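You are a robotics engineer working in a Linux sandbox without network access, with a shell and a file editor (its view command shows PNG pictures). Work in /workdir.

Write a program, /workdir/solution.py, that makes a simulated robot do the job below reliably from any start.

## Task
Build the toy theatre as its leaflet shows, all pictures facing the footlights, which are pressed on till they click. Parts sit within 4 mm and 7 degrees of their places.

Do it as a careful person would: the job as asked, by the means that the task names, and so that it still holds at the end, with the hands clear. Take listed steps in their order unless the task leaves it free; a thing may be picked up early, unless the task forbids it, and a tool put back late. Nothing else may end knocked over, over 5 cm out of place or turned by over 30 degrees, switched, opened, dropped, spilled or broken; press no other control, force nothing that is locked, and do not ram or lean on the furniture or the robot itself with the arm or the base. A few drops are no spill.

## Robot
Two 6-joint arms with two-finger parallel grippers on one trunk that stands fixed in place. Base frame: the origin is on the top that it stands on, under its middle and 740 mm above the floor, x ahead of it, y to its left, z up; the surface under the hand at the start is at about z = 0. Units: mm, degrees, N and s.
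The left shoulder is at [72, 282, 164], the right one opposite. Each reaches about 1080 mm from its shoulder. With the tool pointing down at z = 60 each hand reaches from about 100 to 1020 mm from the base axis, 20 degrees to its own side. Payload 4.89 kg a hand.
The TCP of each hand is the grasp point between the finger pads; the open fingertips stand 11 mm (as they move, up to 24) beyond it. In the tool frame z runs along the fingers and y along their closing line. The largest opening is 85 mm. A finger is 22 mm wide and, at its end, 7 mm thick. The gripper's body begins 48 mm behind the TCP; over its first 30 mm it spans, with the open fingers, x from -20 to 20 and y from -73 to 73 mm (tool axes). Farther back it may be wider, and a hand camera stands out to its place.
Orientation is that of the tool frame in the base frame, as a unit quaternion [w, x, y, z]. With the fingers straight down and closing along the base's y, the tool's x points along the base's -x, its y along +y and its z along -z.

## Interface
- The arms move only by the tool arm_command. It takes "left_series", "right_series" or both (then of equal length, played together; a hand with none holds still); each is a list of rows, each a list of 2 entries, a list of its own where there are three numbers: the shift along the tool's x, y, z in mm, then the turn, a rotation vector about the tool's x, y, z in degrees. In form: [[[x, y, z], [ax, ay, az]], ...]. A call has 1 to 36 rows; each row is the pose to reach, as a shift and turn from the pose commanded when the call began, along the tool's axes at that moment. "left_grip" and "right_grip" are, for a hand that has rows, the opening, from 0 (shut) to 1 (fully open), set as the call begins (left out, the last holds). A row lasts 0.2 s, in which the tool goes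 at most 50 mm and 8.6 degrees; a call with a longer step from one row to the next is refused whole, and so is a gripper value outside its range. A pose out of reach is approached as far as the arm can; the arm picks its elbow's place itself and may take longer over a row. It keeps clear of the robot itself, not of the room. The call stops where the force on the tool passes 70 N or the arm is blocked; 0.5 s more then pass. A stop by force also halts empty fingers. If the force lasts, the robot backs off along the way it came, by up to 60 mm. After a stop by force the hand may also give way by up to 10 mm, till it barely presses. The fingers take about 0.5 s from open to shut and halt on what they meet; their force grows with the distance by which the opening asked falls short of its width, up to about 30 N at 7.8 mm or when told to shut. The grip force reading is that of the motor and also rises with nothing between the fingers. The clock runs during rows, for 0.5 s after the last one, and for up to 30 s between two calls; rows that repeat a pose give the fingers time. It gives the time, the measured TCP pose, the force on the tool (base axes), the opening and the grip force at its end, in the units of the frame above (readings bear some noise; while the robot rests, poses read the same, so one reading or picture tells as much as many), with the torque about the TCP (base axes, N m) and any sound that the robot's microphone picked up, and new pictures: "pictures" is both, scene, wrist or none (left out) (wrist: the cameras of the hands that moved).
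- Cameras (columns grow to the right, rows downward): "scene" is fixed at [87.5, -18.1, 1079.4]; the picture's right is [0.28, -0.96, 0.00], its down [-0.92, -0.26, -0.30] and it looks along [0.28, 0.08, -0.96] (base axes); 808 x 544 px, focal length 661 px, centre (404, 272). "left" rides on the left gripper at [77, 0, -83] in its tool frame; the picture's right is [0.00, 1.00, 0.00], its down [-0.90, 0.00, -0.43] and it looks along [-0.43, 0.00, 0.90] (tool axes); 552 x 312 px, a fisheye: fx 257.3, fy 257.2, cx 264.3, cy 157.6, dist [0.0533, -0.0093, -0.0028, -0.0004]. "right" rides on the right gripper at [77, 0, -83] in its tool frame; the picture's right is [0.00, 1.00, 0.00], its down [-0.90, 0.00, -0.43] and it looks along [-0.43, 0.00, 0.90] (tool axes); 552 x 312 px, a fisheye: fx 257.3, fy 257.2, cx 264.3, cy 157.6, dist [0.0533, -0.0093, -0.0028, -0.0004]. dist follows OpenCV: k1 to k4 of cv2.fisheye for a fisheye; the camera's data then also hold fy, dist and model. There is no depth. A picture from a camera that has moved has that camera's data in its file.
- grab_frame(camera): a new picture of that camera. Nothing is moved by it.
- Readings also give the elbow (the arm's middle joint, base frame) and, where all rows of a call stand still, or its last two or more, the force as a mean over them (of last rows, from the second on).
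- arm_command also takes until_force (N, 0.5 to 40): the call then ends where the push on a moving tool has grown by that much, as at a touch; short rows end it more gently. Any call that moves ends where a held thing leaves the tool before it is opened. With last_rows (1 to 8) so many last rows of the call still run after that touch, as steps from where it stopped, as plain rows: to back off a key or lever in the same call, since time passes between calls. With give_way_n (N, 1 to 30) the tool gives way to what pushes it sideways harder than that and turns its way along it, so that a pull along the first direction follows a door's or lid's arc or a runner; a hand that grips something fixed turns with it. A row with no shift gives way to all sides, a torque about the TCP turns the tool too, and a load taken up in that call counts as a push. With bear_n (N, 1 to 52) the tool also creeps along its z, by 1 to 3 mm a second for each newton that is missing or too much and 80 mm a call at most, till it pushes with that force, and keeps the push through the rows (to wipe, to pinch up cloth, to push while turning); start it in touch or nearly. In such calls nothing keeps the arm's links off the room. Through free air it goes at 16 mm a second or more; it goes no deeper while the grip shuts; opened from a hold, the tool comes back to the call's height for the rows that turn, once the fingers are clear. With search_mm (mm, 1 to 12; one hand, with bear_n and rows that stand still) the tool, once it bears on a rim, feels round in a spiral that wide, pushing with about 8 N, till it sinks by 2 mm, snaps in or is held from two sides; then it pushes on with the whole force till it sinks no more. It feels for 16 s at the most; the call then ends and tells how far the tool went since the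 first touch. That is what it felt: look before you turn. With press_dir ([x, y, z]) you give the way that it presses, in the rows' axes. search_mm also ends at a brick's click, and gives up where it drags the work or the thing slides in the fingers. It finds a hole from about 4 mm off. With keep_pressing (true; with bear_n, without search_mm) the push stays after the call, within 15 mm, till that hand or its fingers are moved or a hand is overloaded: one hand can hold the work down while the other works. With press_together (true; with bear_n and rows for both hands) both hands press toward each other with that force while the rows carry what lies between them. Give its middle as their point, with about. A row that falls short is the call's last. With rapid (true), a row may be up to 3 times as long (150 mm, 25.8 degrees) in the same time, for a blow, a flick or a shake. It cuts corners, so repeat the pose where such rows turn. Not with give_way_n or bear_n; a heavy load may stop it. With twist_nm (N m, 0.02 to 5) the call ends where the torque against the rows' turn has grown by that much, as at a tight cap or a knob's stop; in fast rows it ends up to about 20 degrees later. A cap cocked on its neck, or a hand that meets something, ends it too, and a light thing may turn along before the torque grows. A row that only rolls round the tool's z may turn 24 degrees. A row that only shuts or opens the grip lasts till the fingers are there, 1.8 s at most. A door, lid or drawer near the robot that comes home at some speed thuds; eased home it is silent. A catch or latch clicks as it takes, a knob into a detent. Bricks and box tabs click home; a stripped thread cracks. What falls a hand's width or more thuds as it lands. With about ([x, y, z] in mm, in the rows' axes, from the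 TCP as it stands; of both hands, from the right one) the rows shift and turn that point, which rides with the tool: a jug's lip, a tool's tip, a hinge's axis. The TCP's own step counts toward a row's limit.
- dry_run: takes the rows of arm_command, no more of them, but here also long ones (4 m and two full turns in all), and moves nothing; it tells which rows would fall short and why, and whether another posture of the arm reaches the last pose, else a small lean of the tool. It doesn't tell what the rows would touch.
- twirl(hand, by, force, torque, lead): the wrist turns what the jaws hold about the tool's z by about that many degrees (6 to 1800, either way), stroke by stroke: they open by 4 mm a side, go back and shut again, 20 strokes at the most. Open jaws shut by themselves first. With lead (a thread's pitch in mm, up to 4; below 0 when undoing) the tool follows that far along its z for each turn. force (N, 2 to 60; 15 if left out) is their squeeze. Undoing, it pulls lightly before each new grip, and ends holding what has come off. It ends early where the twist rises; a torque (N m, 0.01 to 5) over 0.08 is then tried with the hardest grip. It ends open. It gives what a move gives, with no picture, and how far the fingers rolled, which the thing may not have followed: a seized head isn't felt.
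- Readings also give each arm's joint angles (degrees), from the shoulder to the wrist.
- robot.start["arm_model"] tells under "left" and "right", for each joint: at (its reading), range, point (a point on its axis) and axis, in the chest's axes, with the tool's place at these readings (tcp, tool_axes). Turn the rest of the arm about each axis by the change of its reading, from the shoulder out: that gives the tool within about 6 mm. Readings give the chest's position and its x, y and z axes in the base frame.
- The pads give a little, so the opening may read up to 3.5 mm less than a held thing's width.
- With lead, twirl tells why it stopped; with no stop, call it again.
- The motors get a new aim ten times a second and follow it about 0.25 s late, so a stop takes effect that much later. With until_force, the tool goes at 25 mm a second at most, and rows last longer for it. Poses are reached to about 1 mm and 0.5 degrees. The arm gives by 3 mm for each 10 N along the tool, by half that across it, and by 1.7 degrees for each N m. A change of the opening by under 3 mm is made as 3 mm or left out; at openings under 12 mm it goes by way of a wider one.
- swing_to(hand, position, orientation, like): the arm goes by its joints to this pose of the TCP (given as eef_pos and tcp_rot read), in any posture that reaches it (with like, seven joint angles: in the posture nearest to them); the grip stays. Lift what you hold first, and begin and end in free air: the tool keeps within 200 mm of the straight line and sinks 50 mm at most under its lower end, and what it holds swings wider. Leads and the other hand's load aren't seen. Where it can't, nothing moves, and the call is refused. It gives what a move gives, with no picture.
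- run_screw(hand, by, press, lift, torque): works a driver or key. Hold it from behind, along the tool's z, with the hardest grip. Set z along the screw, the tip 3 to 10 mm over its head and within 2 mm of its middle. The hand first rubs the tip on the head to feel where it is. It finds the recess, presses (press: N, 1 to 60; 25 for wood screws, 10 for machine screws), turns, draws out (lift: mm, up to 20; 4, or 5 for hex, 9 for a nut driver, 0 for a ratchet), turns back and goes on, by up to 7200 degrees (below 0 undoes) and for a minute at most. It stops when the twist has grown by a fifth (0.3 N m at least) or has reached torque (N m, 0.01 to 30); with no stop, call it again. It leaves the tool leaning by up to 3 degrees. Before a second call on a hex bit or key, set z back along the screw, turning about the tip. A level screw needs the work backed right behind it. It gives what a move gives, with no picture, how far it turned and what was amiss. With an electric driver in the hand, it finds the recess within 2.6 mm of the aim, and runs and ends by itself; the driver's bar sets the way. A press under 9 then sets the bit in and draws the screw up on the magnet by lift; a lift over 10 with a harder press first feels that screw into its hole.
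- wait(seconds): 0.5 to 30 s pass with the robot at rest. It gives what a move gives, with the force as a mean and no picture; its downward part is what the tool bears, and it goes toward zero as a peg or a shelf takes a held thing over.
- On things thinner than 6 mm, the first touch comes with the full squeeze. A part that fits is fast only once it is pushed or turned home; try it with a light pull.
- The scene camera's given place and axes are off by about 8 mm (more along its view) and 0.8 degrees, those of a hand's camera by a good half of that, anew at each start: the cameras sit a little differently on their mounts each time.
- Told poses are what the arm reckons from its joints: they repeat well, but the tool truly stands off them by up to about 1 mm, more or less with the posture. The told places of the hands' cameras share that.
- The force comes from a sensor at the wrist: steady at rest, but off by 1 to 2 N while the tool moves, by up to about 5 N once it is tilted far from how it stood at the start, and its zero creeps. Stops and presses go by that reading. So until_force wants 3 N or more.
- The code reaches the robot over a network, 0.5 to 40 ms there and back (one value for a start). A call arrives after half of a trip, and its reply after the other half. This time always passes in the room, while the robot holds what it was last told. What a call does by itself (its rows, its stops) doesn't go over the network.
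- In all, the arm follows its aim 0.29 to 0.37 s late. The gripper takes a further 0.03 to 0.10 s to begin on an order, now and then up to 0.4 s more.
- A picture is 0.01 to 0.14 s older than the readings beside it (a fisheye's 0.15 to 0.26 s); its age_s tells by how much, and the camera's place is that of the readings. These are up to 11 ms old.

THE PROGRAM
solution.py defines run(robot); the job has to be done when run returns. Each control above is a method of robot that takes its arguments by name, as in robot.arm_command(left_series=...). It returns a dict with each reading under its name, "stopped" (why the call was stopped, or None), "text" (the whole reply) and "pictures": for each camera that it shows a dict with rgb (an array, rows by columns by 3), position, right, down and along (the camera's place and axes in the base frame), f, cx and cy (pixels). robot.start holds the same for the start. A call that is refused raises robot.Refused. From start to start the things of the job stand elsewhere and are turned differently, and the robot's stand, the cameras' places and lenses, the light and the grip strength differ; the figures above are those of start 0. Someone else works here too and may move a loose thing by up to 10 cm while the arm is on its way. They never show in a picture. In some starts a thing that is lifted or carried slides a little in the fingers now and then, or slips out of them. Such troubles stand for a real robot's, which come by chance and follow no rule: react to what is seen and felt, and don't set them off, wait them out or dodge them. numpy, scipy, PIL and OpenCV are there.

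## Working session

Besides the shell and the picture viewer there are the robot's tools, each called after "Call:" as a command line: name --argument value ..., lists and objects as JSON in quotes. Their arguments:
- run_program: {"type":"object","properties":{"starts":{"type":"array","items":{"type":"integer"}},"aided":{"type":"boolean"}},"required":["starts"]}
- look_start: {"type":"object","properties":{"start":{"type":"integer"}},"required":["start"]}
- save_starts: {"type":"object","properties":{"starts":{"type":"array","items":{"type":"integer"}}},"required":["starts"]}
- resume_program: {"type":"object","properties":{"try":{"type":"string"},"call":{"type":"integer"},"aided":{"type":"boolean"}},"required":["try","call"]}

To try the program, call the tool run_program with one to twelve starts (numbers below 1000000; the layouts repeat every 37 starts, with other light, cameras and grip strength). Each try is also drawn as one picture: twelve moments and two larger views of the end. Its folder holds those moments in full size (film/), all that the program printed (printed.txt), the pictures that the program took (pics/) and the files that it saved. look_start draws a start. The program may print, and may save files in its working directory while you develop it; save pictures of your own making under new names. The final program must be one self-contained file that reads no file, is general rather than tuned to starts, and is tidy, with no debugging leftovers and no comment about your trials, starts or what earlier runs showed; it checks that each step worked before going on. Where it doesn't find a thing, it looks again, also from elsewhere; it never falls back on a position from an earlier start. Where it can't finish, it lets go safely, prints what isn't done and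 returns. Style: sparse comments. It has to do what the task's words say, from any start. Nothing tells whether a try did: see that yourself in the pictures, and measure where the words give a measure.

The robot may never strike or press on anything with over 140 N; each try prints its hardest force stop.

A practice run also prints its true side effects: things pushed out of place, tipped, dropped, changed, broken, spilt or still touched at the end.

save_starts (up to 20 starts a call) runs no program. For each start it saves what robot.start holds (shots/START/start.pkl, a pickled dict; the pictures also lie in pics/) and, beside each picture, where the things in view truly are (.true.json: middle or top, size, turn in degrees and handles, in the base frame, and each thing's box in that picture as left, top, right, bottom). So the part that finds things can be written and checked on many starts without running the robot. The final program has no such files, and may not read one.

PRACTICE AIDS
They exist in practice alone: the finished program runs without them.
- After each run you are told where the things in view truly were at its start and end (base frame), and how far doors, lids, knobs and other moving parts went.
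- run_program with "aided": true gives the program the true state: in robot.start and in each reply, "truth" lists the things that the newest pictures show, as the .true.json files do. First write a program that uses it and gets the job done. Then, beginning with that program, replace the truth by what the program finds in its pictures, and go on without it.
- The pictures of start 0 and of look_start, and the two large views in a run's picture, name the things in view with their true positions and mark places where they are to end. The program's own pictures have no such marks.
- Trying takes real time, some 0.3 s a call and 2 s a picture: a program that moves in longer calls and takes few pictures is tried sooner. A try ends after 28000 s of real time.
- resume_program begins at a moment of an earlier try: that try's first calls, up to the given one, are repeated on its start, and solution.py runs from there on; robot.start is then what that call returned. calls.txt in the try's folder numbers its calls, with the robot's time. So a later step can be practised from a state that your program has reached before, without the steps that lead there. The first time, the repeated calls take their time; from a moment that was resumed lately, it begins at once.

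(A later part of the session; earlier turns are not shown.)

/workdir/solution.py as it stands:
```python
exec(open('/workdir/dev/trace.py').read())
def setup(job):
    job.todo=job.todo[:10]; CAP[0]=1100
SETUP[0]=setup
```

```bash
cd /workdir; ls; ls runs | tail -20; cat dev/build.sh; wc -l src/*.py; diff -r src tmp/src_044
```

```text
__pycache__
dev
mont.py
pics
runs
shots
solution.py
src
start0
tmp
037_start8
038_start3
039_start3
040_start30
040_start5
041_start5
042_start5
043_start30
044_start123
044_start124
044_start125
044_start126
044_start127
044_start128
044_start129
044_start130
044_start131
044_start132
045_start113
045_start122
#!/bin/bash
# dev/build.sh final|dev
cd /workdir
if [ "$1" = final ]; then cat src/[a-y]_*.py > solution.py; python -m py_compile solution.py && wc -l solution.py
else echo "exec(open('/workdir/dev/trace.py').read())" > solution.py; fi
   141 src/a_geom.py
   201 src/b_arm.py
   136 src/c_fit.py
   113 src/d_kit.py
   189 src/e_room.py
    52 src/f_see.py
   338 src/g_find.py
   481 src/h_desk.py
   140 src/i_grasp.py
   501 src/k_job.py
  2292 total
diff -r src/k_job.py tmp/src_044/k_job.py
82,83c82,83
<                 failures += 3 if isinstance(trouble, Missing) else 1
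<                 if failures > 8:
---
>                 failures += 1
>                 if failures > 7:
```

```bash
cd /workdir; cat src/k_job.py
```

```text
# ---------------------------------------------------------------- the job

SPOTS = [("stage", (-8, 15, DECK)), ("panels", (0, -60, BLOCK)), ("panels", (70, -60, BLOCK)), ("panels", (60, 100, BOARD)),
         ("panels", (-20, 100, BOARD)), ("figures", (-65, 70, BOARD)), ("figures", (-65, -40, BOARD)), ("figures", (60, 0, BLOCK))]
PROBES = [(0, 0), (0, 0), (0, 2.5), (0, -2.5), (1.8, 0), (-1.8, 0), (0, 5), (0, -5)]
WIGGLE = [r * turn(Z, 60 * k)[:3, 0] for k, r in enumerate(np.r_[np.linspace(0.8, 2, 12), np.linspace(2, 0, 6)])]


class Step:
    """One part of the leaflet: its seat on the stage, how deep it goes in, and where beside that its rim can be felt."""

    def __init__(self, name, part, seat, depth, beside, opening):
        self.name, self.part, self.seat, self.depth, self.beside, self.opening = name, part, shift(seat), depth, beside, opening
        self.slide = 10 if part in KNOBS else 30
        self.lift = self.slide + 23
        self.widths = {PILLAR: (15, 21), HEADER: (2.5, 6.5)}.get(part, (1.5, 5))

    def load(self, held):
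        """The part's boxes in the tool's axes, with room for it to slide down in the fingers."""
        return [b for z in (0, -self.slide) for b in moved(held @ shift(0, 0, z), self.part.boxes)]


def leaflet_steps():
    flats = ["waves", "whale", "boat", "houses", "lighthouse", "hills", "clock tower", "fir tree", "sky"]
    top = SEAT + PILLAR_TOP
    return ([Step(f"footlight {i + 1}", FOOTLIGHT, (*p, DECK), STUD, (0, 5.5), 26) for i, p in enumerate(STUDS)]
            + [Step(name, FLATS[name], (*FLATS[name].slot, SEAT), DECK - SEAT, (3.5, 0), 14) for name in flats]
            + [Step(f"pillar {i + 1}", PILLAR, (*p, SEAT), DECK - SEAT, (5, 0), 32) for i, p in enumerate(SOCKETS)]
            + [Step("header", HEADER, (SOCKETS[0][0], 0, top), PEG_TOP - PILLAR_TOP, (0, 8), 16)]
            + [Step(f"finial {i + 1}", FINIAL, (*p, top + BEAM), PEG_TOP - PILLAR_TOP - BEAM, (0, 6), 26) for i, p in enumerate(SOCKETS)])


class Job:
    def __init__(self, robot):
        self.rig = Rig(robot)
        self.desk = Desk(self.rig)
        self.hands = (self.rig.left, self.rig.right)
        self.todo = leaflet_steps()
        self.troubles = (Blocked, robot.Refused)
        self.near, self.lean, self.unsure = None, None, False
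        self.handles, self.litter, self.missed = [], [], []

    def build(self):
        self.desk.survey()
        while self.todo:
            step = self.todo[0]
            if step.name == "pillar 1":
                self.hand_over(step, self.todo[1].seat)
            self.do(step)
            print(f"{self.todo.pop(0).name}: in place")
            self.put_cloths_back()

    def hand_over(self, step, socket):
        """If the right arm has no room at the left socket, it stands the pillar in the right one for the left hand."""
        desk, hand = self.desk, self.rig.right
        desk.park(self.rig.left)
        if not desk.fits(hand, desk.poses["stage"] @ step.seat @ down((0, 0, 104), 90), desk.gauge(hand, step.opening), 0, 12):
            relay = copy.copy(step)
            relay.seat = socket
            self.do(relay)

    def do(self, step):
        self.near = apply(self.desk.poses["figures" if step.part is HEADER else "panels"], (-100, 0, 0))
        cloths, failures = filter(Cloth.look, sorted(self.desk.cloths, key=lambda cloth: norm(cloth.p - self.near))), 0
        for _ in range(30):
            hand = next((hand for hand in self.hands if hand.load), None)
            try:
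                if hand is None:
                    self.fetch(step)
                elif self.lean is not None:
                    self.set_aside(hand, step.part, self.lean)
                elif self.handles:
                    self.pass_on(hand, step)
                elif self.unsure:
                    self.check_hold(hand, step)
                else:
                    return self.insert(hand, step)
            except self.troubles as trouble:
                print(f"{step.name}: {trouble}")
                failures += 3 if isinstance(trouble, Missing) else 1
                if failures > 8:
                    raise
                if isinstance(trouble, Lost):
                    self.left_at(step.part, trouble.where)
                self.back_off()
                if isinstance(trouble, Missing) and step.part in KNOBS:
                    self.look_under(next(cloths, None))
        raise Blocked("it will not stand upright")

    def look_under(self, cloth):
        if cloth:
            self.put_cloths_back()
            self.near = cloth.p
            cloth.lay_aside([apply(self.desk.poses[base], spot) for base, spot in SPOTS if spot[2] == BOARD])

    def put_cloths_back(self):
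        for cloth in self.desk.cloths:
            cloth.put_back()

    def left_at(self, part, p):
        """Note that a part has been set down or has fallen there."""
        self.near = p
        self.litter.append(p)
        if part in (*KNOBS, PILLAR):
            self.desk.lead(part, 1.1, shift(*p[:2], floor_at(p, self.desk.supports())))

    def back_off(self):
        for hand in self.hands:
            if hand.T[2, 3] < 220:
                hand.aim = hand.T
                hand.line(shift(0, 0, 45) @ hand.aim, step=15, until_force=12)

    def fetch(self, step):
        self.lean, self.handles, self.unsure = None, [], False
        if step.part in KNOBS:
            self.fetch_knob(step)
        elif step.name in self.desk.poses:
            self.fetch_standing(step)
        elif step.name not in FLATS:
            self.fetch_loose(step)
        elif not self.desk.find_in_slot(step.part):
            self.fetch_fallen(step)

    def take(self, hand, step, name, G, held, widths):
        """Go down to the grasp G, shut the fingers and lift the part, which then has the pose `held` in the tool's axes."""
        hand.reach(shift(0, 0, hand.aim[2, 3] - G[2, 3]) @ G)
        self.seize(hand, step, name, G, held, widths)
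        hand.line(shift(0, 0, step.lift) @ hand.aim, step=9)

    def seize(self, hand, step, name, G, held, widths):
        opening = hand.width
        self.missed.append(G)
        if hand.line(G, step=5, until_force=8):
            raise Blocked("the fingers meet something on the way down")
        hand.reach(G)
        hand.grip(0)
        if not widths[0] < hand.width < widths[1]:
            hand.grip(opening)
            if name in STORED:
                self.desk.remove(name)
            raise Blocked("the fingers do not close on it")
        off = untwist(inv(G) @ hand.T) * (1, 0, 1, 0, 1, 0)
        hand.held, hand.load = inv(twist(off)) @ held, step.load(held)
        self.missed = []
        self.desk.remove(name)

    def with_room(self, hand, step, name, grasps, aside=False):
        """Those of the grasps that have room where the part is, if that is noted, and at its seat or else at some spot aside."""
        desk = self.desk
        gaps = desk.gauge(hand, step.opening + 2, [name])
        for before, after in grasps:
            ends = [desk.poses[name] @ before] if name in desk.poses else []
            ends += [] if aside else [desk.poses["stage"] @ step.seat @ after]
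            if all(desk.fits(hand, G, gaps, 0, 3) for G in ends):
                loaded = desk.gauge(hand, step.opening, [name], load=step.load(inv(after)))
                if all(desk.way_out(hand, G, step.lift, loaded) for G in ends):
                    if not aside or self.can_release(hand, step, name, inv(after), 0):
                        yield before, after

    def fetch_standing(self, step):
        """Take a panel, figure or pillar from its rack, or from the stage."""
        desk, part = self.desk, step.part
        base = desk.under[step.name]
        z = 80 if part is PILLAR else part.grasp
        for hand in self.hands[::-1 if base == "figures" else 1]:
            desk.park(self.rig.other(hand))
            for G, _ in self.with_room(hand, step, step.name, blade_grasps(hand, [(y, z, 0) for y in ALONG.get(base, (0,))])):
                target = inv(desk.poses[base]) @ desk.poses[step.name] @ G
                if desk.approach(hand, base, shift(0, 0, part.height - z + 20) @ target, target, grip=step.opening + 2):
                    return self.take(hand, step, step.name, desk.poses[step.name] @ G, inv(G), step.widths)
        raise Blocked("no hand can take it from its rack")

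    def fetch_loose(self, step):
        """Take the header, or a pillar that has fallen."""
        desk, part = self.desk, step.part
        T, name = desk.find(part, self.near)
        self.near, first = T[:3, 3], desk.hand_for(T[:3, 3])
        for aside, hand in itertools.product((False,) if part is HEADER else (False, True), (first, self.rig.other(first))):
            desk.park(self.rig.other(hand))
            grasps = blade_grasps(hand, CREST_SPOTS) if part is HEADER else pillar_grasps(aside)
            for G, after in self.with_room(hand, step, name, grasps, aside):
                view = desk.look(hand, shift(0, 0, max(55, part.height * T[2, 2] - 60)) @ T @ G, then=[T @ G], grip=step.opening + 2)
                if view:
                    level = pose(T[:3, :3])
                    T, share = refine([view], T, part.rows, desk.solids(), (2, 2, 1), (4, 2.5, 2), lambda *x: inv(level) @ flat(*x) @ level)
                    if share < 0.45:
                        raise Blocked("it is not where it was")
                    self.lean = 0 if aside else None
                    return self.take(hand, step, name, T @ G, inv(after), step.widths)
        raise Blocked("no hand can take it where it lies")

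    def fallen_plans(self, step, T):
        """The grasps that have room: hand, tool pose in the part's axes, span, opening, and those for the other hand to take over."""
        desk, part = self.desk, step.part
        first = desk.hand_for(T[:3, 3])
        desk.park(first)
        hands = (first, self.rig.other(first))
        spots = [(y, z, 0) for y in ALONG[part.rack] for z in sorted({part.grasp, max(part.grasp, part.height - 22)})]
        fitting = {hand: [G for G, _ in self.with_room(hand, step, None, blade_grasps(hand, spots))] for hand in hands}
        anyhow = sorted([*face_grasps(part, T), *edge_grasps(part, T, desk.supports())], key=lambda option: option[0])
        for direct, hand in itertools.product((True, False), hands):
            gauge = functools.cache(lambda opening: desk.gauge(hand, opening, load=[]))
            for _, G, span, opening in [(0, G, 3, 17) for G in fitting[hand]] if direct else anyhow:
                if (all(norm(untwist(inv(other) @ T @ G)) > 20 for other in self.missed)
                        and all(desk.fits(hand, T @ G @ shift(0, 0, -back), gauge(round(opening)), 0, 3) for back in range(2, 63, 12))
                        and desk.way_out(hand, T @ G, step.lift, desk.gauge(hand, span, load=moved(inv(G), part.boxes)))):
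                    handles = [] if direct else room_beside(G, opening, fitting[self.rig.other(hand)])
                    if direct or handles:
                        yield hand, G, span, opening, handles

    def line_up(self, hand, part, T, G, opening):
        """Bring the open fingers before a loose panel or figure; its pose as seen from there, or None if there is no way."""
        desk, name = self.desk, f"loose {part.name}"
        before = G @ shift(0, 0, apply(inv(G), part.rim)[:, 2].min() - 48)
        desk.put(name, T, part.boxes)
        try:
            view = desk.look(hand, T @ before, then=[T @ G], grip=opening)
        finally:
            desk.remove(name)
        if not view:
            return None
        T, share = refine([view], T, part.contour, desk.solids(), (1, 1), (3, 2), lambda x, y: G @ shift(x, y, 0) @ inv(G))
        if 0 < share < 0.3:
            raise Blocked("it is not where it was")
        hand.reach(T @ before)
        return T

    def fetch_fallen(self, step):
        """Take a panel or figure that has fallen; if it cannot be fitted with that grasp, `handles` are the other hand's grasps."""
        part = step.part
        found = self.desk.find_fallen(part, self.near)
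        self.near = (found @ part.middle)[:3, 3]
        plans = self.fallen_plans(step, found) if len(self.missed) < 2 else ()
        for hand, G, span, opening, self.handles in itertools.islice(plans, 12):
            T = self.line_up(hand, part, found, G, opening)
            if T is not None:
                break
        else:
            self.missed = []
            return self.slide_out(part, found)
        goal, widths = T @ G, step.widths
        if span > 10:
            # The fingertips feel for what it lies on. They advance as they shut, and are to keep touching that.
            advance, widths = tip_z(span) - tip_z(opening), (span - 6, span + 3)
            hand.line(goal @ shift(0, 0, -8), step=8, until_force=8)
            if hand.line(goal @ shift(0, 0, advance + 2), step=1.5, until_force=3):
                goal = goal @ shift(0, 0, np.clip(0, *(inv(goal) @ hand.T)[2, 3] - advance + np.array([0.3, 2])))
        self.seize(hand, step, None, goal, inv(goal) @ T, widths)
        if self.handles:
            hand.load = moved(hand.held, part.boxes)
        hand.line(shift(0, 0, step.lift) @ hand.aim, step=6)

    def slide_out(self, part, T):
        """Press shut fingers on a lying panel or figure, on its raised end if it has one, and slide it to where it has more room."""
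        desk, face = self.desk, apply(T, part.face)
        middle = face[face[:, 2] > np.percentile(face[:, 2], 75) - 1].mean(0)
        hand, P, boxes = desk.hand_for(middle), np.vstack([apply(T, edges(part.rim)[:, :3]), face]), desk.boxes()
        taller = [b for b in boxes if skin([b], 500)[:, 2].max() > middle[2] + 3]
        gaps, least, moves = desk.gauge(hand, 0), min(distance(P, boxes).min() - 1, -0.5), []
        for heading in range(0, 360, 5):
            ahead = np.outer(np.arange(10, 161, 10), turn(Z, heading)[:3, 0])
            moves += list(itertools.takewhile(lambda move: distance(P + move, boxes).min() > least, ahead))[3:]
        moves.sort(key=lambda move: norm(move) / 15 - min(distance(P + move, taller).min(), 28))
        for move, yaw in itertools.product(moves[:12] if abs(T[2, 0]) > 0.8 else (), range(0, 360, 30)):
            G = down(middle + 32 * Z, yaw)
            if all(desk.fits(hand, shift(k * move) @ G, gaps, 1, 8) for k in (0, 0.5, 1)) and desk.go(hand, shift(0, 0, 20) @ G, grip=0):
                hand.line(shift(0, 0, -12) @ G, step=2, until_force=3)
                hand.line(shift(move) @ hand.aim, step=5, bear_n=4)
                hand.line(shift(0, 0, 50) @ hand.aim, step=15)
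                self.near = middle + move
                raise Blocked("it had to be slid into the open")
        raise Blocked("no hand can take it where it lies")

    def meetings(self, giver, part):
        """Poses of the held part in mid-air, each with a grasp by which the other hand can take it there."""
        desk, taker, A = self.desk, self.rig.other(giver), inv(giver.held)
        gaps, side = desk.gauge(giver), math.copysign(90, taker.base[1])
        places = apply(desk.poses["stage"], list(itertools.product((-90, -20), (0, -70), (200, 260))))
        for G in self.handles[:6]:
            across, normal = unit(A[:3, 2] - G[:3, 2]), unit(np.cross(A[:3, 2], G[:3, 2] + 0.01 * X))
            level = inv(pose(np.column_stack([across, normal, np.cross(across, normal)])))
            options = []
            for p, yaw, pitch, roll in itertools.product(places, (0, 25, -25), (0, 20, -20), range(0, 360, 30)):
                M = shift(p) @ turn(Z, side + yaw) @ turn(Y, pitch) @ turn(X, roll) @ level @ inv(part.middle)
                steep = max((M @ A)[2, 2], (M @ G)[2, 2])
                if steep < -0.2:
                    options.append((steep + p[2] / 1000, M))
            for _, M in sorted(options, key=lambda option: option[0]):
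                if taker.ik(M @ G) is not None and desk.fits(giver, M @ A, gaps, 25, 25):
                    near = desk.gauge(taker, 16, other=giver.ik(M @ A))
                    if desk.fits(taker, M @ G @ shift(0, 0, -70), near, 25, 15) and desk.fits(taker, M @ G, near, 25, -10):
                        yield M, G

    def pass_on(self, giver, step):
        """Hold the part out to the other hand, which takes it the way it is to be fitted."""
        desk, part, taker = self.desk, step.part, self.rig.other(giver)
        desk.park(taker)
        for M, G in itertools.islice(self.meetings(giver, part), 8):
            if desk.go(giver, M @ inv(giver.held)):
                break
        else:
            raise Blocked("the hands find no way to meet")
        load, giver.load = giver.load, []
        try:
            T = desk.inspect_flat(part, giver.T @ giver.held, taker)
            T = self.line_up(taker, part, giver.T @ giver.held if T is None else T, G, step.opening + 2)
            if T is None:
                raise Blocked(f"the {taker.name} hand finds no way to it")
            self.seize(taker, step, None, T @ G, inv(G), step.widths)
        except self.troubles:
            giver.load, self.handles = load, self.handles[1:] + self.handles[:1]
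            taker.line(taker.T @ shift(0, 0, -50), step=15)
            raise
        self.handles, self.unsure = [], True
        giver.grip(min(giver.width + OPEN / 2, 85))
        giver.line(giver.aim @ shift(0, 0, -70), step=15)

    def check_hold(self, hand, step):
        """Show the face of a held panel or figure to the other hand's camera, which tells how it sits in the fingers."""
        desk, part, other = self.desk, step.part, self.rig.other(hand)
        place, self.unsure = shift(apply(desk.poses["stage"], (-50, 0, 190))), False
        desk.park(other)
        for azimuth, face in itertools.product(math.copysign(90, hand.base[1]) + np.array([0, 30, -30]), (0, 180)):
            if desk.go(hand, place @ turn(Z, azimuth) @ turn(Y, 40) @ turn(Z, face) @ inv(hand.held @ part.middle)):
                M = hand.T @ hand.held @ part.middle
                views = desk.close_views(M[:3, 3], azimuth + np.array([0, 45, -45]), ((45, 210), (55, 250)), hand=other)
                guesses = [M @ turn(X, spin) @ inv(part.middle) for spin in (0, 7, -7, 14, -14, 21, -21)]
                fit, T = fit_flat(list(itertools.islice(views, 2)), part, guesses, ())[0]
                desk.park(other)
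                if fit > 0.5:
                    hand.held = hand.held @ about(part.middle)(*untwist(inv(M) @ T @ part.middle) * (0, 1, 1, 1, 0, 0))
                    hand.load = step.load(hand.held)
                return

    def knob_plans(self, step, T, name):
        """The grasps that have room: hand, place for the other hand, tool pose, opening and lean for setting the part down."""
        desk, solid = self.desk, step.part
        first = desk.hand_for(T[:3, 3])
        for grasps in (knob_grasps, rough_grasps):
            options = [option for option in grasps(solid, T) if all(norm(untwist(inv(G) @ option[1])) > 35 for G in self.missed)]
            for hand in (first, self.rig.other(first)):
                other = self.rig.other(hand)
                for park in PARKS[other.name]:
                    gauge = functools.cache(lambda opening: desk.gauge(hand, opening + 2, [name], other=other.ik(park)))
                    plans = ((hand, park, G, opening, lean) for _, G, opening, lean in options
                             if desk.fits(hand, G, gauge(opening), 0.5, 6) and desk.way_out(hand, G, step.lift, gauge(opening))
                             and (lean is None or self.can_release(hand, step, name, inv(G) @ T, lean)))
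                    yield from itertools.islice(plans, 30)

    def can_release(self, hand, step, name, held, lean):
        return next(self.release_poses(hand, step.part, held, lean, [name]), None) is not None

    def release_poses(self, hand, part, held, lean, without=()):
        """Where the hand can set the part down with this lean, at open spots; a pillar with its peg toward the robot."""
        desk = self.desk
        gaps = desk.gauge(hand, OPEN + 6, without, load=[])
        for base, spot in SPOTS:
            p, others = apply(desk.poses[base], spot), desk.boxes([base, *without])
            if (distance(p + 12 * Z[None], others)[0] < 35 or not desk.fits(hand, down(p + 26 * Z), gaps, 1, 20)
                    or any(norm((p - other)[:2]) < 60 for other in self.litter)):
                continue
            goals = []
            for yaw in range(0, 360, 30):
                R = down((0, 0, 0), yaw, lean)
                P = skin(moved(R @ held, part.boxes), 500) if isinstance(part, Flat) else apply(R @ held, part.points)
                G = shift(p - np.r_[P.mean(0)[:2], P[:, 2].min()]) @ R
                if desk.fits(hand, G, gaps, 0.2, 10) and distance(apply(G @ held, skin(part.boxes, 12)), others).min() > 8:
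                    q, facing = hand.ik(G), -100 * (G @ held)[0, 2] * (part is PILLAR)
                    goals.append((min(gaps(q)[1], 40) + 30 * math.sin(math.radians(q[4])) - abs(q[5]) / 20 + facing, G))
            yield from (G for _, G in sorted(goals, key=lambda goal: -goal[0])[:3])

    def fetch_knob(self, step):
        """Take a footlight or finial; if it cannot be fitted with that grasp, `lean` tells how to set it down better."""
        desk, solid = self.desk, step.part
        T, name = desk.find(solid, self.near)
        self.near, self.litter = T[:3, 3], [p for p in self.litter if norm((p - T[:3, 3])[:2]) > 60]
        for hand, park, G, opening, self.lean in self.knob_plans(step, T, name):
            desk.park(self.rig.other(hand), park)
            view = desk.look(hand, shift(0, 0, 30) @ G, then=[G], grip=opening)
            if view:
                break
        else:
            self.missed = []
            raise Blocked("no hand can take it where it lies")
        seen_at = T
        if seen(view, apply(T, solid.points), desk.solids()).mean() > 0.5:
            seen_at, _ = refine([view], T, solid.rows, desk.solids(), (1, 1), (3, 2), lambda x, y: inv(T) @ shift(x, y, 0) @ T)
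            if agreement([view], solid.rows, seen_at, desk.solids()) < 0.3:
                self.missed.append(G)
                raise Blocked("it is not where it was")
        self.take(hand, step, name, seen_at @ inv(T) @ G, inv(G) @ T, (12, opening - 3))
        if self.lean is None:
            hand.held[:3, :3] = (DOWN @ turn(Z, 90 if hand is self.rig.left else -90))[:3, :3]

    def set_aside(self, hand, part, lean):
        """Take the held part to an open spot, lower it till it touches, and let go."""
        for G in self.release_poses(hand, part, hand.held, lean):
            if self.desk.go(hand, shift(0, 0, 16) @ G, then=[G]):
                break
        hand.line(shift(0, 0, -hand.aim[2, 3]) @ hand.aim, step=2, until_force=3)
        T, hand.load = hand.T @ hand.held, []
        hand.grip(hand.width + 16)
        hand.line(shift(0, 0, 45) @ hand.aim, step=15)
        self.left_at(part, apply(T, (0, 0, part.height / 2)))

    def insert(self, hand, step):
        """Bring the held part home, feeling for its hole, and let go once it is seated."""
        desk, snaps, knob = self.desk, self.rig.snaps, step.part in KNOBS
        depth, hover = step.depth, step.depth + step.slide + 5

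        def at(z, x=0.0, y=0.0):
            return step.seat @ shift(x, y, z) @ inv(hand.held)

        def height():
            return (inv(desk.poses["stage"] @ step.seat) @ hand.T @ hand.held)[2, 3]

        def push(force):
            hand.line(shift(0, 0, -height() - 2 - force / 2) @ hand.aim, step=2, until_force=force)

        def bear(offsets, **options):
            hand.play([shift(p) @ hand.aim for p in offsets], press_dir=(-hand.aim[2, :3]).round(3).tolist(), **options)

        def seated(within=1.3):
            return self.rig.snaps > snaps if step.part is FOOTLIGHT else -4 < height() < within

        for attempt, offset in enumerate([(0, 0)] * 3 if knob else PROBES):
            if attempt == 2 and not knob:
                desk.relocate(hand, "stage")
            if not desk.approach(hand, "stage", at(hover), at(0)):
                raise Blocked(f"the {hand.name} hand finds no clear way")
            start = hover - 2
            if attempt or not knob:
                # A touch on the rim tells how far the part has slid; a firm one also sets it straight in the fingers.
                beside = np.multiply(step.beside, (-1) ** attempt)
                hand.reach(desk.poses["stage"] @ at(start, *beside))
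                touched = hand.line(desk.poses["stage"] @ at(depth - 5, *beside), step=2, until_force=3 if knob else 16)
                if touched or hand.force[2] > hand.unloaded[2] + 4:
                    hand.held = hand.held @ shift(0, 0, depth - height())
                start = depth + (20 if step.part is HEADER else 4)
                hand.line(desk.poses["stage"] @ at(start, *beside))
            hand.reach(desk.poses["stage"] @ at(start, *offset))
            push(4)
            before = hover
            while depth - 4 < height() < before - 0.7 and not seated():
                before = height()
                bear(WIGGLE, bear_n=4)
                push(5)
            if height() > depth - 2 and not isinstance(step.part, Flat):
                bear(np.zeros((2, 3)), bear_n=8, search_mm=min(3 + attempt, 6))
            for force in (10, 28, 12) if step.part is FOOTLIGHT else (10,):
                if height() < depth - 1.5 and (force == 12 or not seated()):
                    push(force)
            if seated(2.6) or not self.withdraw(hand, step):
                break
            hand.line(shift(0, 0, hover - height()) @ hand.aim, step=6)
        else:
            self.lean, self.unsure = 0 if knob else None, step.name in FLATS
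            raise Blocked("it does not go home")
        hand.load = []
        hand.grip(step.opening)
        T = desk.poses["stage"] @ step.seat
        hand.line(shift(0, 0, T[2, 3] + step.part.height + 45 - hand.aim[2, 3]) @ hand.aim, step=15, look=True)
        desk.put(step.name, T, step.part.boxes, "stage")
        if not desk.confirm(hand, step.name, step.part):
            desk.remove(step.name)
            if step.part in desk.leads:
                desk.lead(step.part, 1.1, T)
            raise Blocked("it does not show in its place")

    def withdraw(self, hand, step):
        """Draw the part out again. If the stage comes along, set it down and take a new hold; False if the part stays fast."""
        low = hand.aim
        for _ in range(2):
            hand.line(shift(0, 0, step.depth + 2) @ low, step=4)
            if hand.force[2] > hand.unloaded[2] - 2:
                return True
            hand.line(low, step=4)
            hand.grip(hand.width + 8)
            hand.grip(0)
        return False

    def finish(self):
        """Let go of what is still held, put back what was moved and take both hands away."""
        chores = [functools.partial(self.set_aside, hand, self.todo[0].part, 0) for hand in self.hands if hand.load]
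        for chore in chores + [self.put_cloths_back] + [functools.partial(self.desk.park, hand) for hand in self.hands]:
            try:
                chore()
            except self.troubles as trouble:
                print(f"Not done at the end: {trouble}.")


def run(robot):
    job = Job(robot)
    try:
        job.build()
        print("The theatre is built.")
    except job.troubles as trouble:
        print(f"Stopped: {trouble}. Not done: {', '.join(step.name for step in job.todo)}.")
    job.finish()
```

```bash
cd /workdir; cat dev/trace.py; cat dev/fall.py; sed -n 268,290p runs/036_start113/calls.txt | cut -c1-220; ls runs/045_start113 | head -30
```

```text
# dev wrapper: logs what the job does into calls.log, keeps views + state snapshots
exec(open('/workdir/dev/load.py').read())
import builtins,traceback,time
LOG=[None]; STORE=[]; JOB=[None]
def note(*a): LOG[0].f.write('# '+' '.join(map(str,a))+'\n'); LOG[0].f.flush()
def print(*a): note('PRINT',*a); SAID.append(' '.join(map(str,a)))
SAID=[]
def fmt(x):
    if isinstance(x,np.ndarray) and x.shape==(4,4): return f"T({x[0,3]:.1f},{x[1,3]:.1f},{x[2,3]:.1f}|y{yaw_of(x):.1f} t{angle(x[:3,2],Z):.0f})"
    if isinstance(x,np.ndarray): return str(x.round(2)) if x.size<8 else 'arr'
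    if isinstance(x,(float,np.floating)): return f'{x:.2f}'
    if isinstance(x,(tuple,list)): return '['+' '.join(map(fmt,x))+']' if not(len(x) and isinstance(x[0],View)) and len(x)<7 else f'{len(x)}v'
    if hasattr(x,'name'): return x.name
    if isinstance(x,(str,int,bool,type(None))): return str(x)
    return '.'
DEPTH=[0]
def spy(owner,name,nargs=2,quiet=False,enter=False):
    f=owner[name] if isinstance(owner,dict) else getattr(owner,name); skip=0 if isinstance(owner,dict) else 1
    def g(*a,**k):
        if enter: note('>',name,*map(fmt,a[skip:skip+nargs]))
        DEPTH[0]+=quiet
        try: r=f(*a,**k)
        finally: DEPTH[0]-=quiet
        if not DEPTH[0] and not enter: note(name,*map(fmt,a[skip:skip+nargs]),'=>',fmt(r))
        return r
    owner.__setitem__(name,g) if isinstance(owner,dict) else setattr(owner,name,g)
G_=globals()
spy(G_,'refine',2); spy(G_,'settle',2,True); spy(G_,'fit_knob',3,True); spy(G_,'agreement',2); spy(G_,'calibrate',1); spy(G_,'painted_side',1); spy(G_,'match',0)
spy(G_,'fit_pillar',0,True); spy(G_,'red_bar',0); spy(G_,'red_share',0); spy(Desk,'find_in_slot',1); spy(Desk,'find_fallen',2); spy(Desk,'inspect_flat',2); spy(G_,'fit_flat',0,True); spy(G_,'right_way_round',0); spy(Job,'line_up',5); spy(Job,'pass_on',1,enter=True); spy(Job,"check_hold",1,enter=True); spy(Job,'seize',4,enter=True); spy(Desk,'heaps',2); spy(Cloth,'move',2,enter=True); spy(Desk,'fit_header',2,True); spy(Desk,'find',1); spy(Desk,'confirm',2); spy(Desk,'refit',2,True); spy(G_,'coverage',2); spy(Desk,'relocate',2,enter=True); spy(Desk,'park',0,enter=False) if 0 else None
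for n_,k_ in(('take',4),('insert',2),('set_aside',3),('back_off',0)): spy(Job,n_,k_,enter=True)
_notice=Desk.notice
def notice(self,views,*a):
    _notice(self,views,*a); note('leads',*[s.name[:2]+':'+','.join(f"({T[0,3]:.0f},{T[1,3]:.0f}){k:.2f}" for k,T,n in L[:7]) for s,L in self.leads.items()])
Desk.notice=notice
_go=Room.go
def go_(self,hand,goal,*a,**k):
    r=_go(self,hand,goal,*a,**k)
    if not r: note('NOWAY',hand.name,fmt(goal))
    return r
Room.go=go_
_view=Hand.view
def view_(self):
    v=_view(self)
    if not STORE or STORE[-1][0]!=LOG[0].n:
        w=copy.copy(v); w.rgb=v.rgb.astype(np.uint8); STORE.append((LOG[0].n,self.name,w.__dict__,dict(JOB[0].desk.poses),self.T,self.width,self.held.copy()))
    return v
Hand.view=view_
_line=Hand.play
def play_(self,poses,*a,**k):
    r=_line(self,poses,*a,**k); j=JOB[0]
    if self.load and ('until_force' in k or 'bear_n' in k) and j.todo and 'stage' in j.desk.poses:
        note('   err',untwist(inv(j.desk.poses['stage']@j.todo[0].seat)@self.T@self.held).round(1).tolist())
    return r
Hand.play=play_
SNAP={}
def snapshot(job):
    d=job.desk; sol=lambda s:s.name
    SNAP[LOG[0].n]=pickle.dumps(dict(things=d.things,poses=d.poses,shapes=d.shapes,under=d.under,leads={s.name:v for s,v in d.leads.items()},todo=len(job.todo),cloths=[c.p for c in d.cloths],near=job.near,
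        hands={h.name:(h.mount,h.cast,h.aim,h.load,h.held) for h in job.hands}))
    note('SNAP',job.todo[0].name,'at call',LOG[0].n,'=',LOG[0].all)
def restore(job,path,call):
    S=pickle.loads(pickle.load(open(path+'/snaps.pkl','rb'))[call]); d=job.desk
    d.things,d.poses,d.shapes,d.under=S['things'],S['poses'],S['shapes'],S['under']; d.travel=150.; d.count=itertools.count(1000)
    d.leads={s:S['leads'].get(s.name,[]) for s in d.leads}; job.todo=job.todo[-S['todo']:]
    for h in job.hands: h.mount[:],h.cast[:],h.aim,h.load,h.held=S['hands'][h.name]; h.unloaded=h.force
    job.near=S.get('near'); d.survey=lambda:None; d.cloths=[Cloth(d,p) for p in S.get('cloths',[np.array([648.,399,30])])]
_do=Job.do
def do_(self,step):
    snapshot(self); pickle.dump(SNAP,open('snaps.pkl','wb')); return _do(self,step)
Job.do=do_
_ff=Job.fetch_fallen
def ff_(self,step):
    snapshot(self); pickle.dump(SNAP,open('snaps.pkl','wb')); return _ff(self,step)
Job.fetch_fallen=ff_
_init=Job.__init__
SETUP=[lambda job:None]
def init_(self,robot): _init(self,robot); JOB[0]=self; SETUP[0](self)
Job.__init__=init_
_run=run
def run(robot):
    LOG[0]=Spy(robot)
    try: _run(LOG[0])
    except Exception: note(traceback.format_exc()); SAID.append(traceback.format_exc()[-100:])
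    finally:
        pickle.dump(STORE,open('views.pkl','wb'))
        builtins.print(' | '.join(s for s in SAID if not s.endswith('in place'))[-160:])
# emulated slips of flats along the ordinary carrying way
exec(open('/workdir/dev/trace.py').read())
FALL={}   # name -> fraction of the way
_play2=Hand.play
ARMED=[None]
def play2(self,poses,*a,**k):
    poses=list(poses)
    if ARMED[0] is not None and self.load and norm((poses[-1]-self.aim)[:2,3])>60:
        f,ARMED[0]=ARMED[0],None
        s=np.cumsum([norm((b-a_)[:2,3]) for a_,b in zip([self.aim]+poses,poses)])
        i=int(np.searchsorted(s,f*s[-1])); prev=([self.aim]+poses)[i]; part=1-(s[i]-f*s[-1])/max(s[i]-(s[i-1] if i else 0),1e-6)
        cut=prev@twist(untwist(inv(prev)@poses[i])*part)
        _play2(self,poses[:i]+[cut]); self.load=[]
        _play2(self,[cut],grip=13,rest=3); note('DROPPED',fmt(cut),fmt(cut@self.held))
        _play2(self,poses[i:i+1],grip=0,rest=2)
        raise Lost(self)
    return _play2(self,poses,*a,**k)
Hand.play=play2
_ins=Job.insert
def ins(self,hand,step):
    if step.name in FALL: ARMED[0]=FALL.pop(step.name)
    return _ins(self,hand,step)
Job.insert=ins
def which(robot):
    return round(robot.start['right_eef_pos'][0]*10+robot.start['left_eef_pos'][1]*10)
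def chain(pick,cap=500):
    """pick(step, rng) -> fraction, None (no drop) or 'skip'"""
    def build(self):
        d=self.desk; d.survey(); rng=np.random.default_rng(which(LOG[0])+SEED[0])
        steps=[s for s in self.todo if s.name in FLATS]
        for k,step in enumerate(steps):
            self.todo=steps[k:]; f=pick(step,rng); CAP[0]=LOG[0].t-LOG[0].start.get('time',0)+cap if LOG[0].t else cap
            if f=='skip': continue
            if f=='end': break
            if f is not None: FALL[step.name]=f
            try: t0=LOG[0].t; self.do(step); RES.append(f'{step.name[:5]} {f and round(f,2)} ok {LOG[0].t-t0:.0f}')
            except self.troubles as e:
                RES.append(f'{step.name[:5]} {f and round(f,2)} FAIL {e}'); break
        note('RES',*RES); builtins.print('; '.join(RES))
    Job.build=build
RES=[]; SEED=[0]
def again(run_,n,names,cap=600):
    """resume at a snapshot taken in fetch_fallen"""
    def setup(job):
        restore(job,'/workdir/runs/'+run_,n); near=job.near
        job.todo=[s for s in leaflet_steps() if s.name in names]; job.desk.cloths=[]; CAP[0]=cap
        def first(step):
            del job.fetch; job.near=near; job.fetch_fallen(step)
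        job.fetch=first
    SETUP[0]=setup
268 486.5 s dry_run
269 489.6 s arm_command
270 489.7 s dry_run
271 492.0 s arm_command
272 494.6 s arm_command
273 494.7 s dry_run
274 497.4 s arm_command
275 497.4 s dry_run
276 499.3 s arm_command
277 499.4 s dry_run
278 501.7 s arm_command
279 501.9 s dry_run
280 503.8 s arm_command
281 503.9 s dry_run
282 507.0 s arm_command
283 507.1 s dry_run
284 509.4 s arm_command
285 512.0 s arm_command
286 512.1 s dry_run
287 514.8 s arm_command
288 514.9 s dry_run
289 516.8 s arm_command
290 516.8 s dry_run
calls.log
calls.txt
film
film.png
pics
printed.txt
snaps.pkl
solution.py
views.pkl
```

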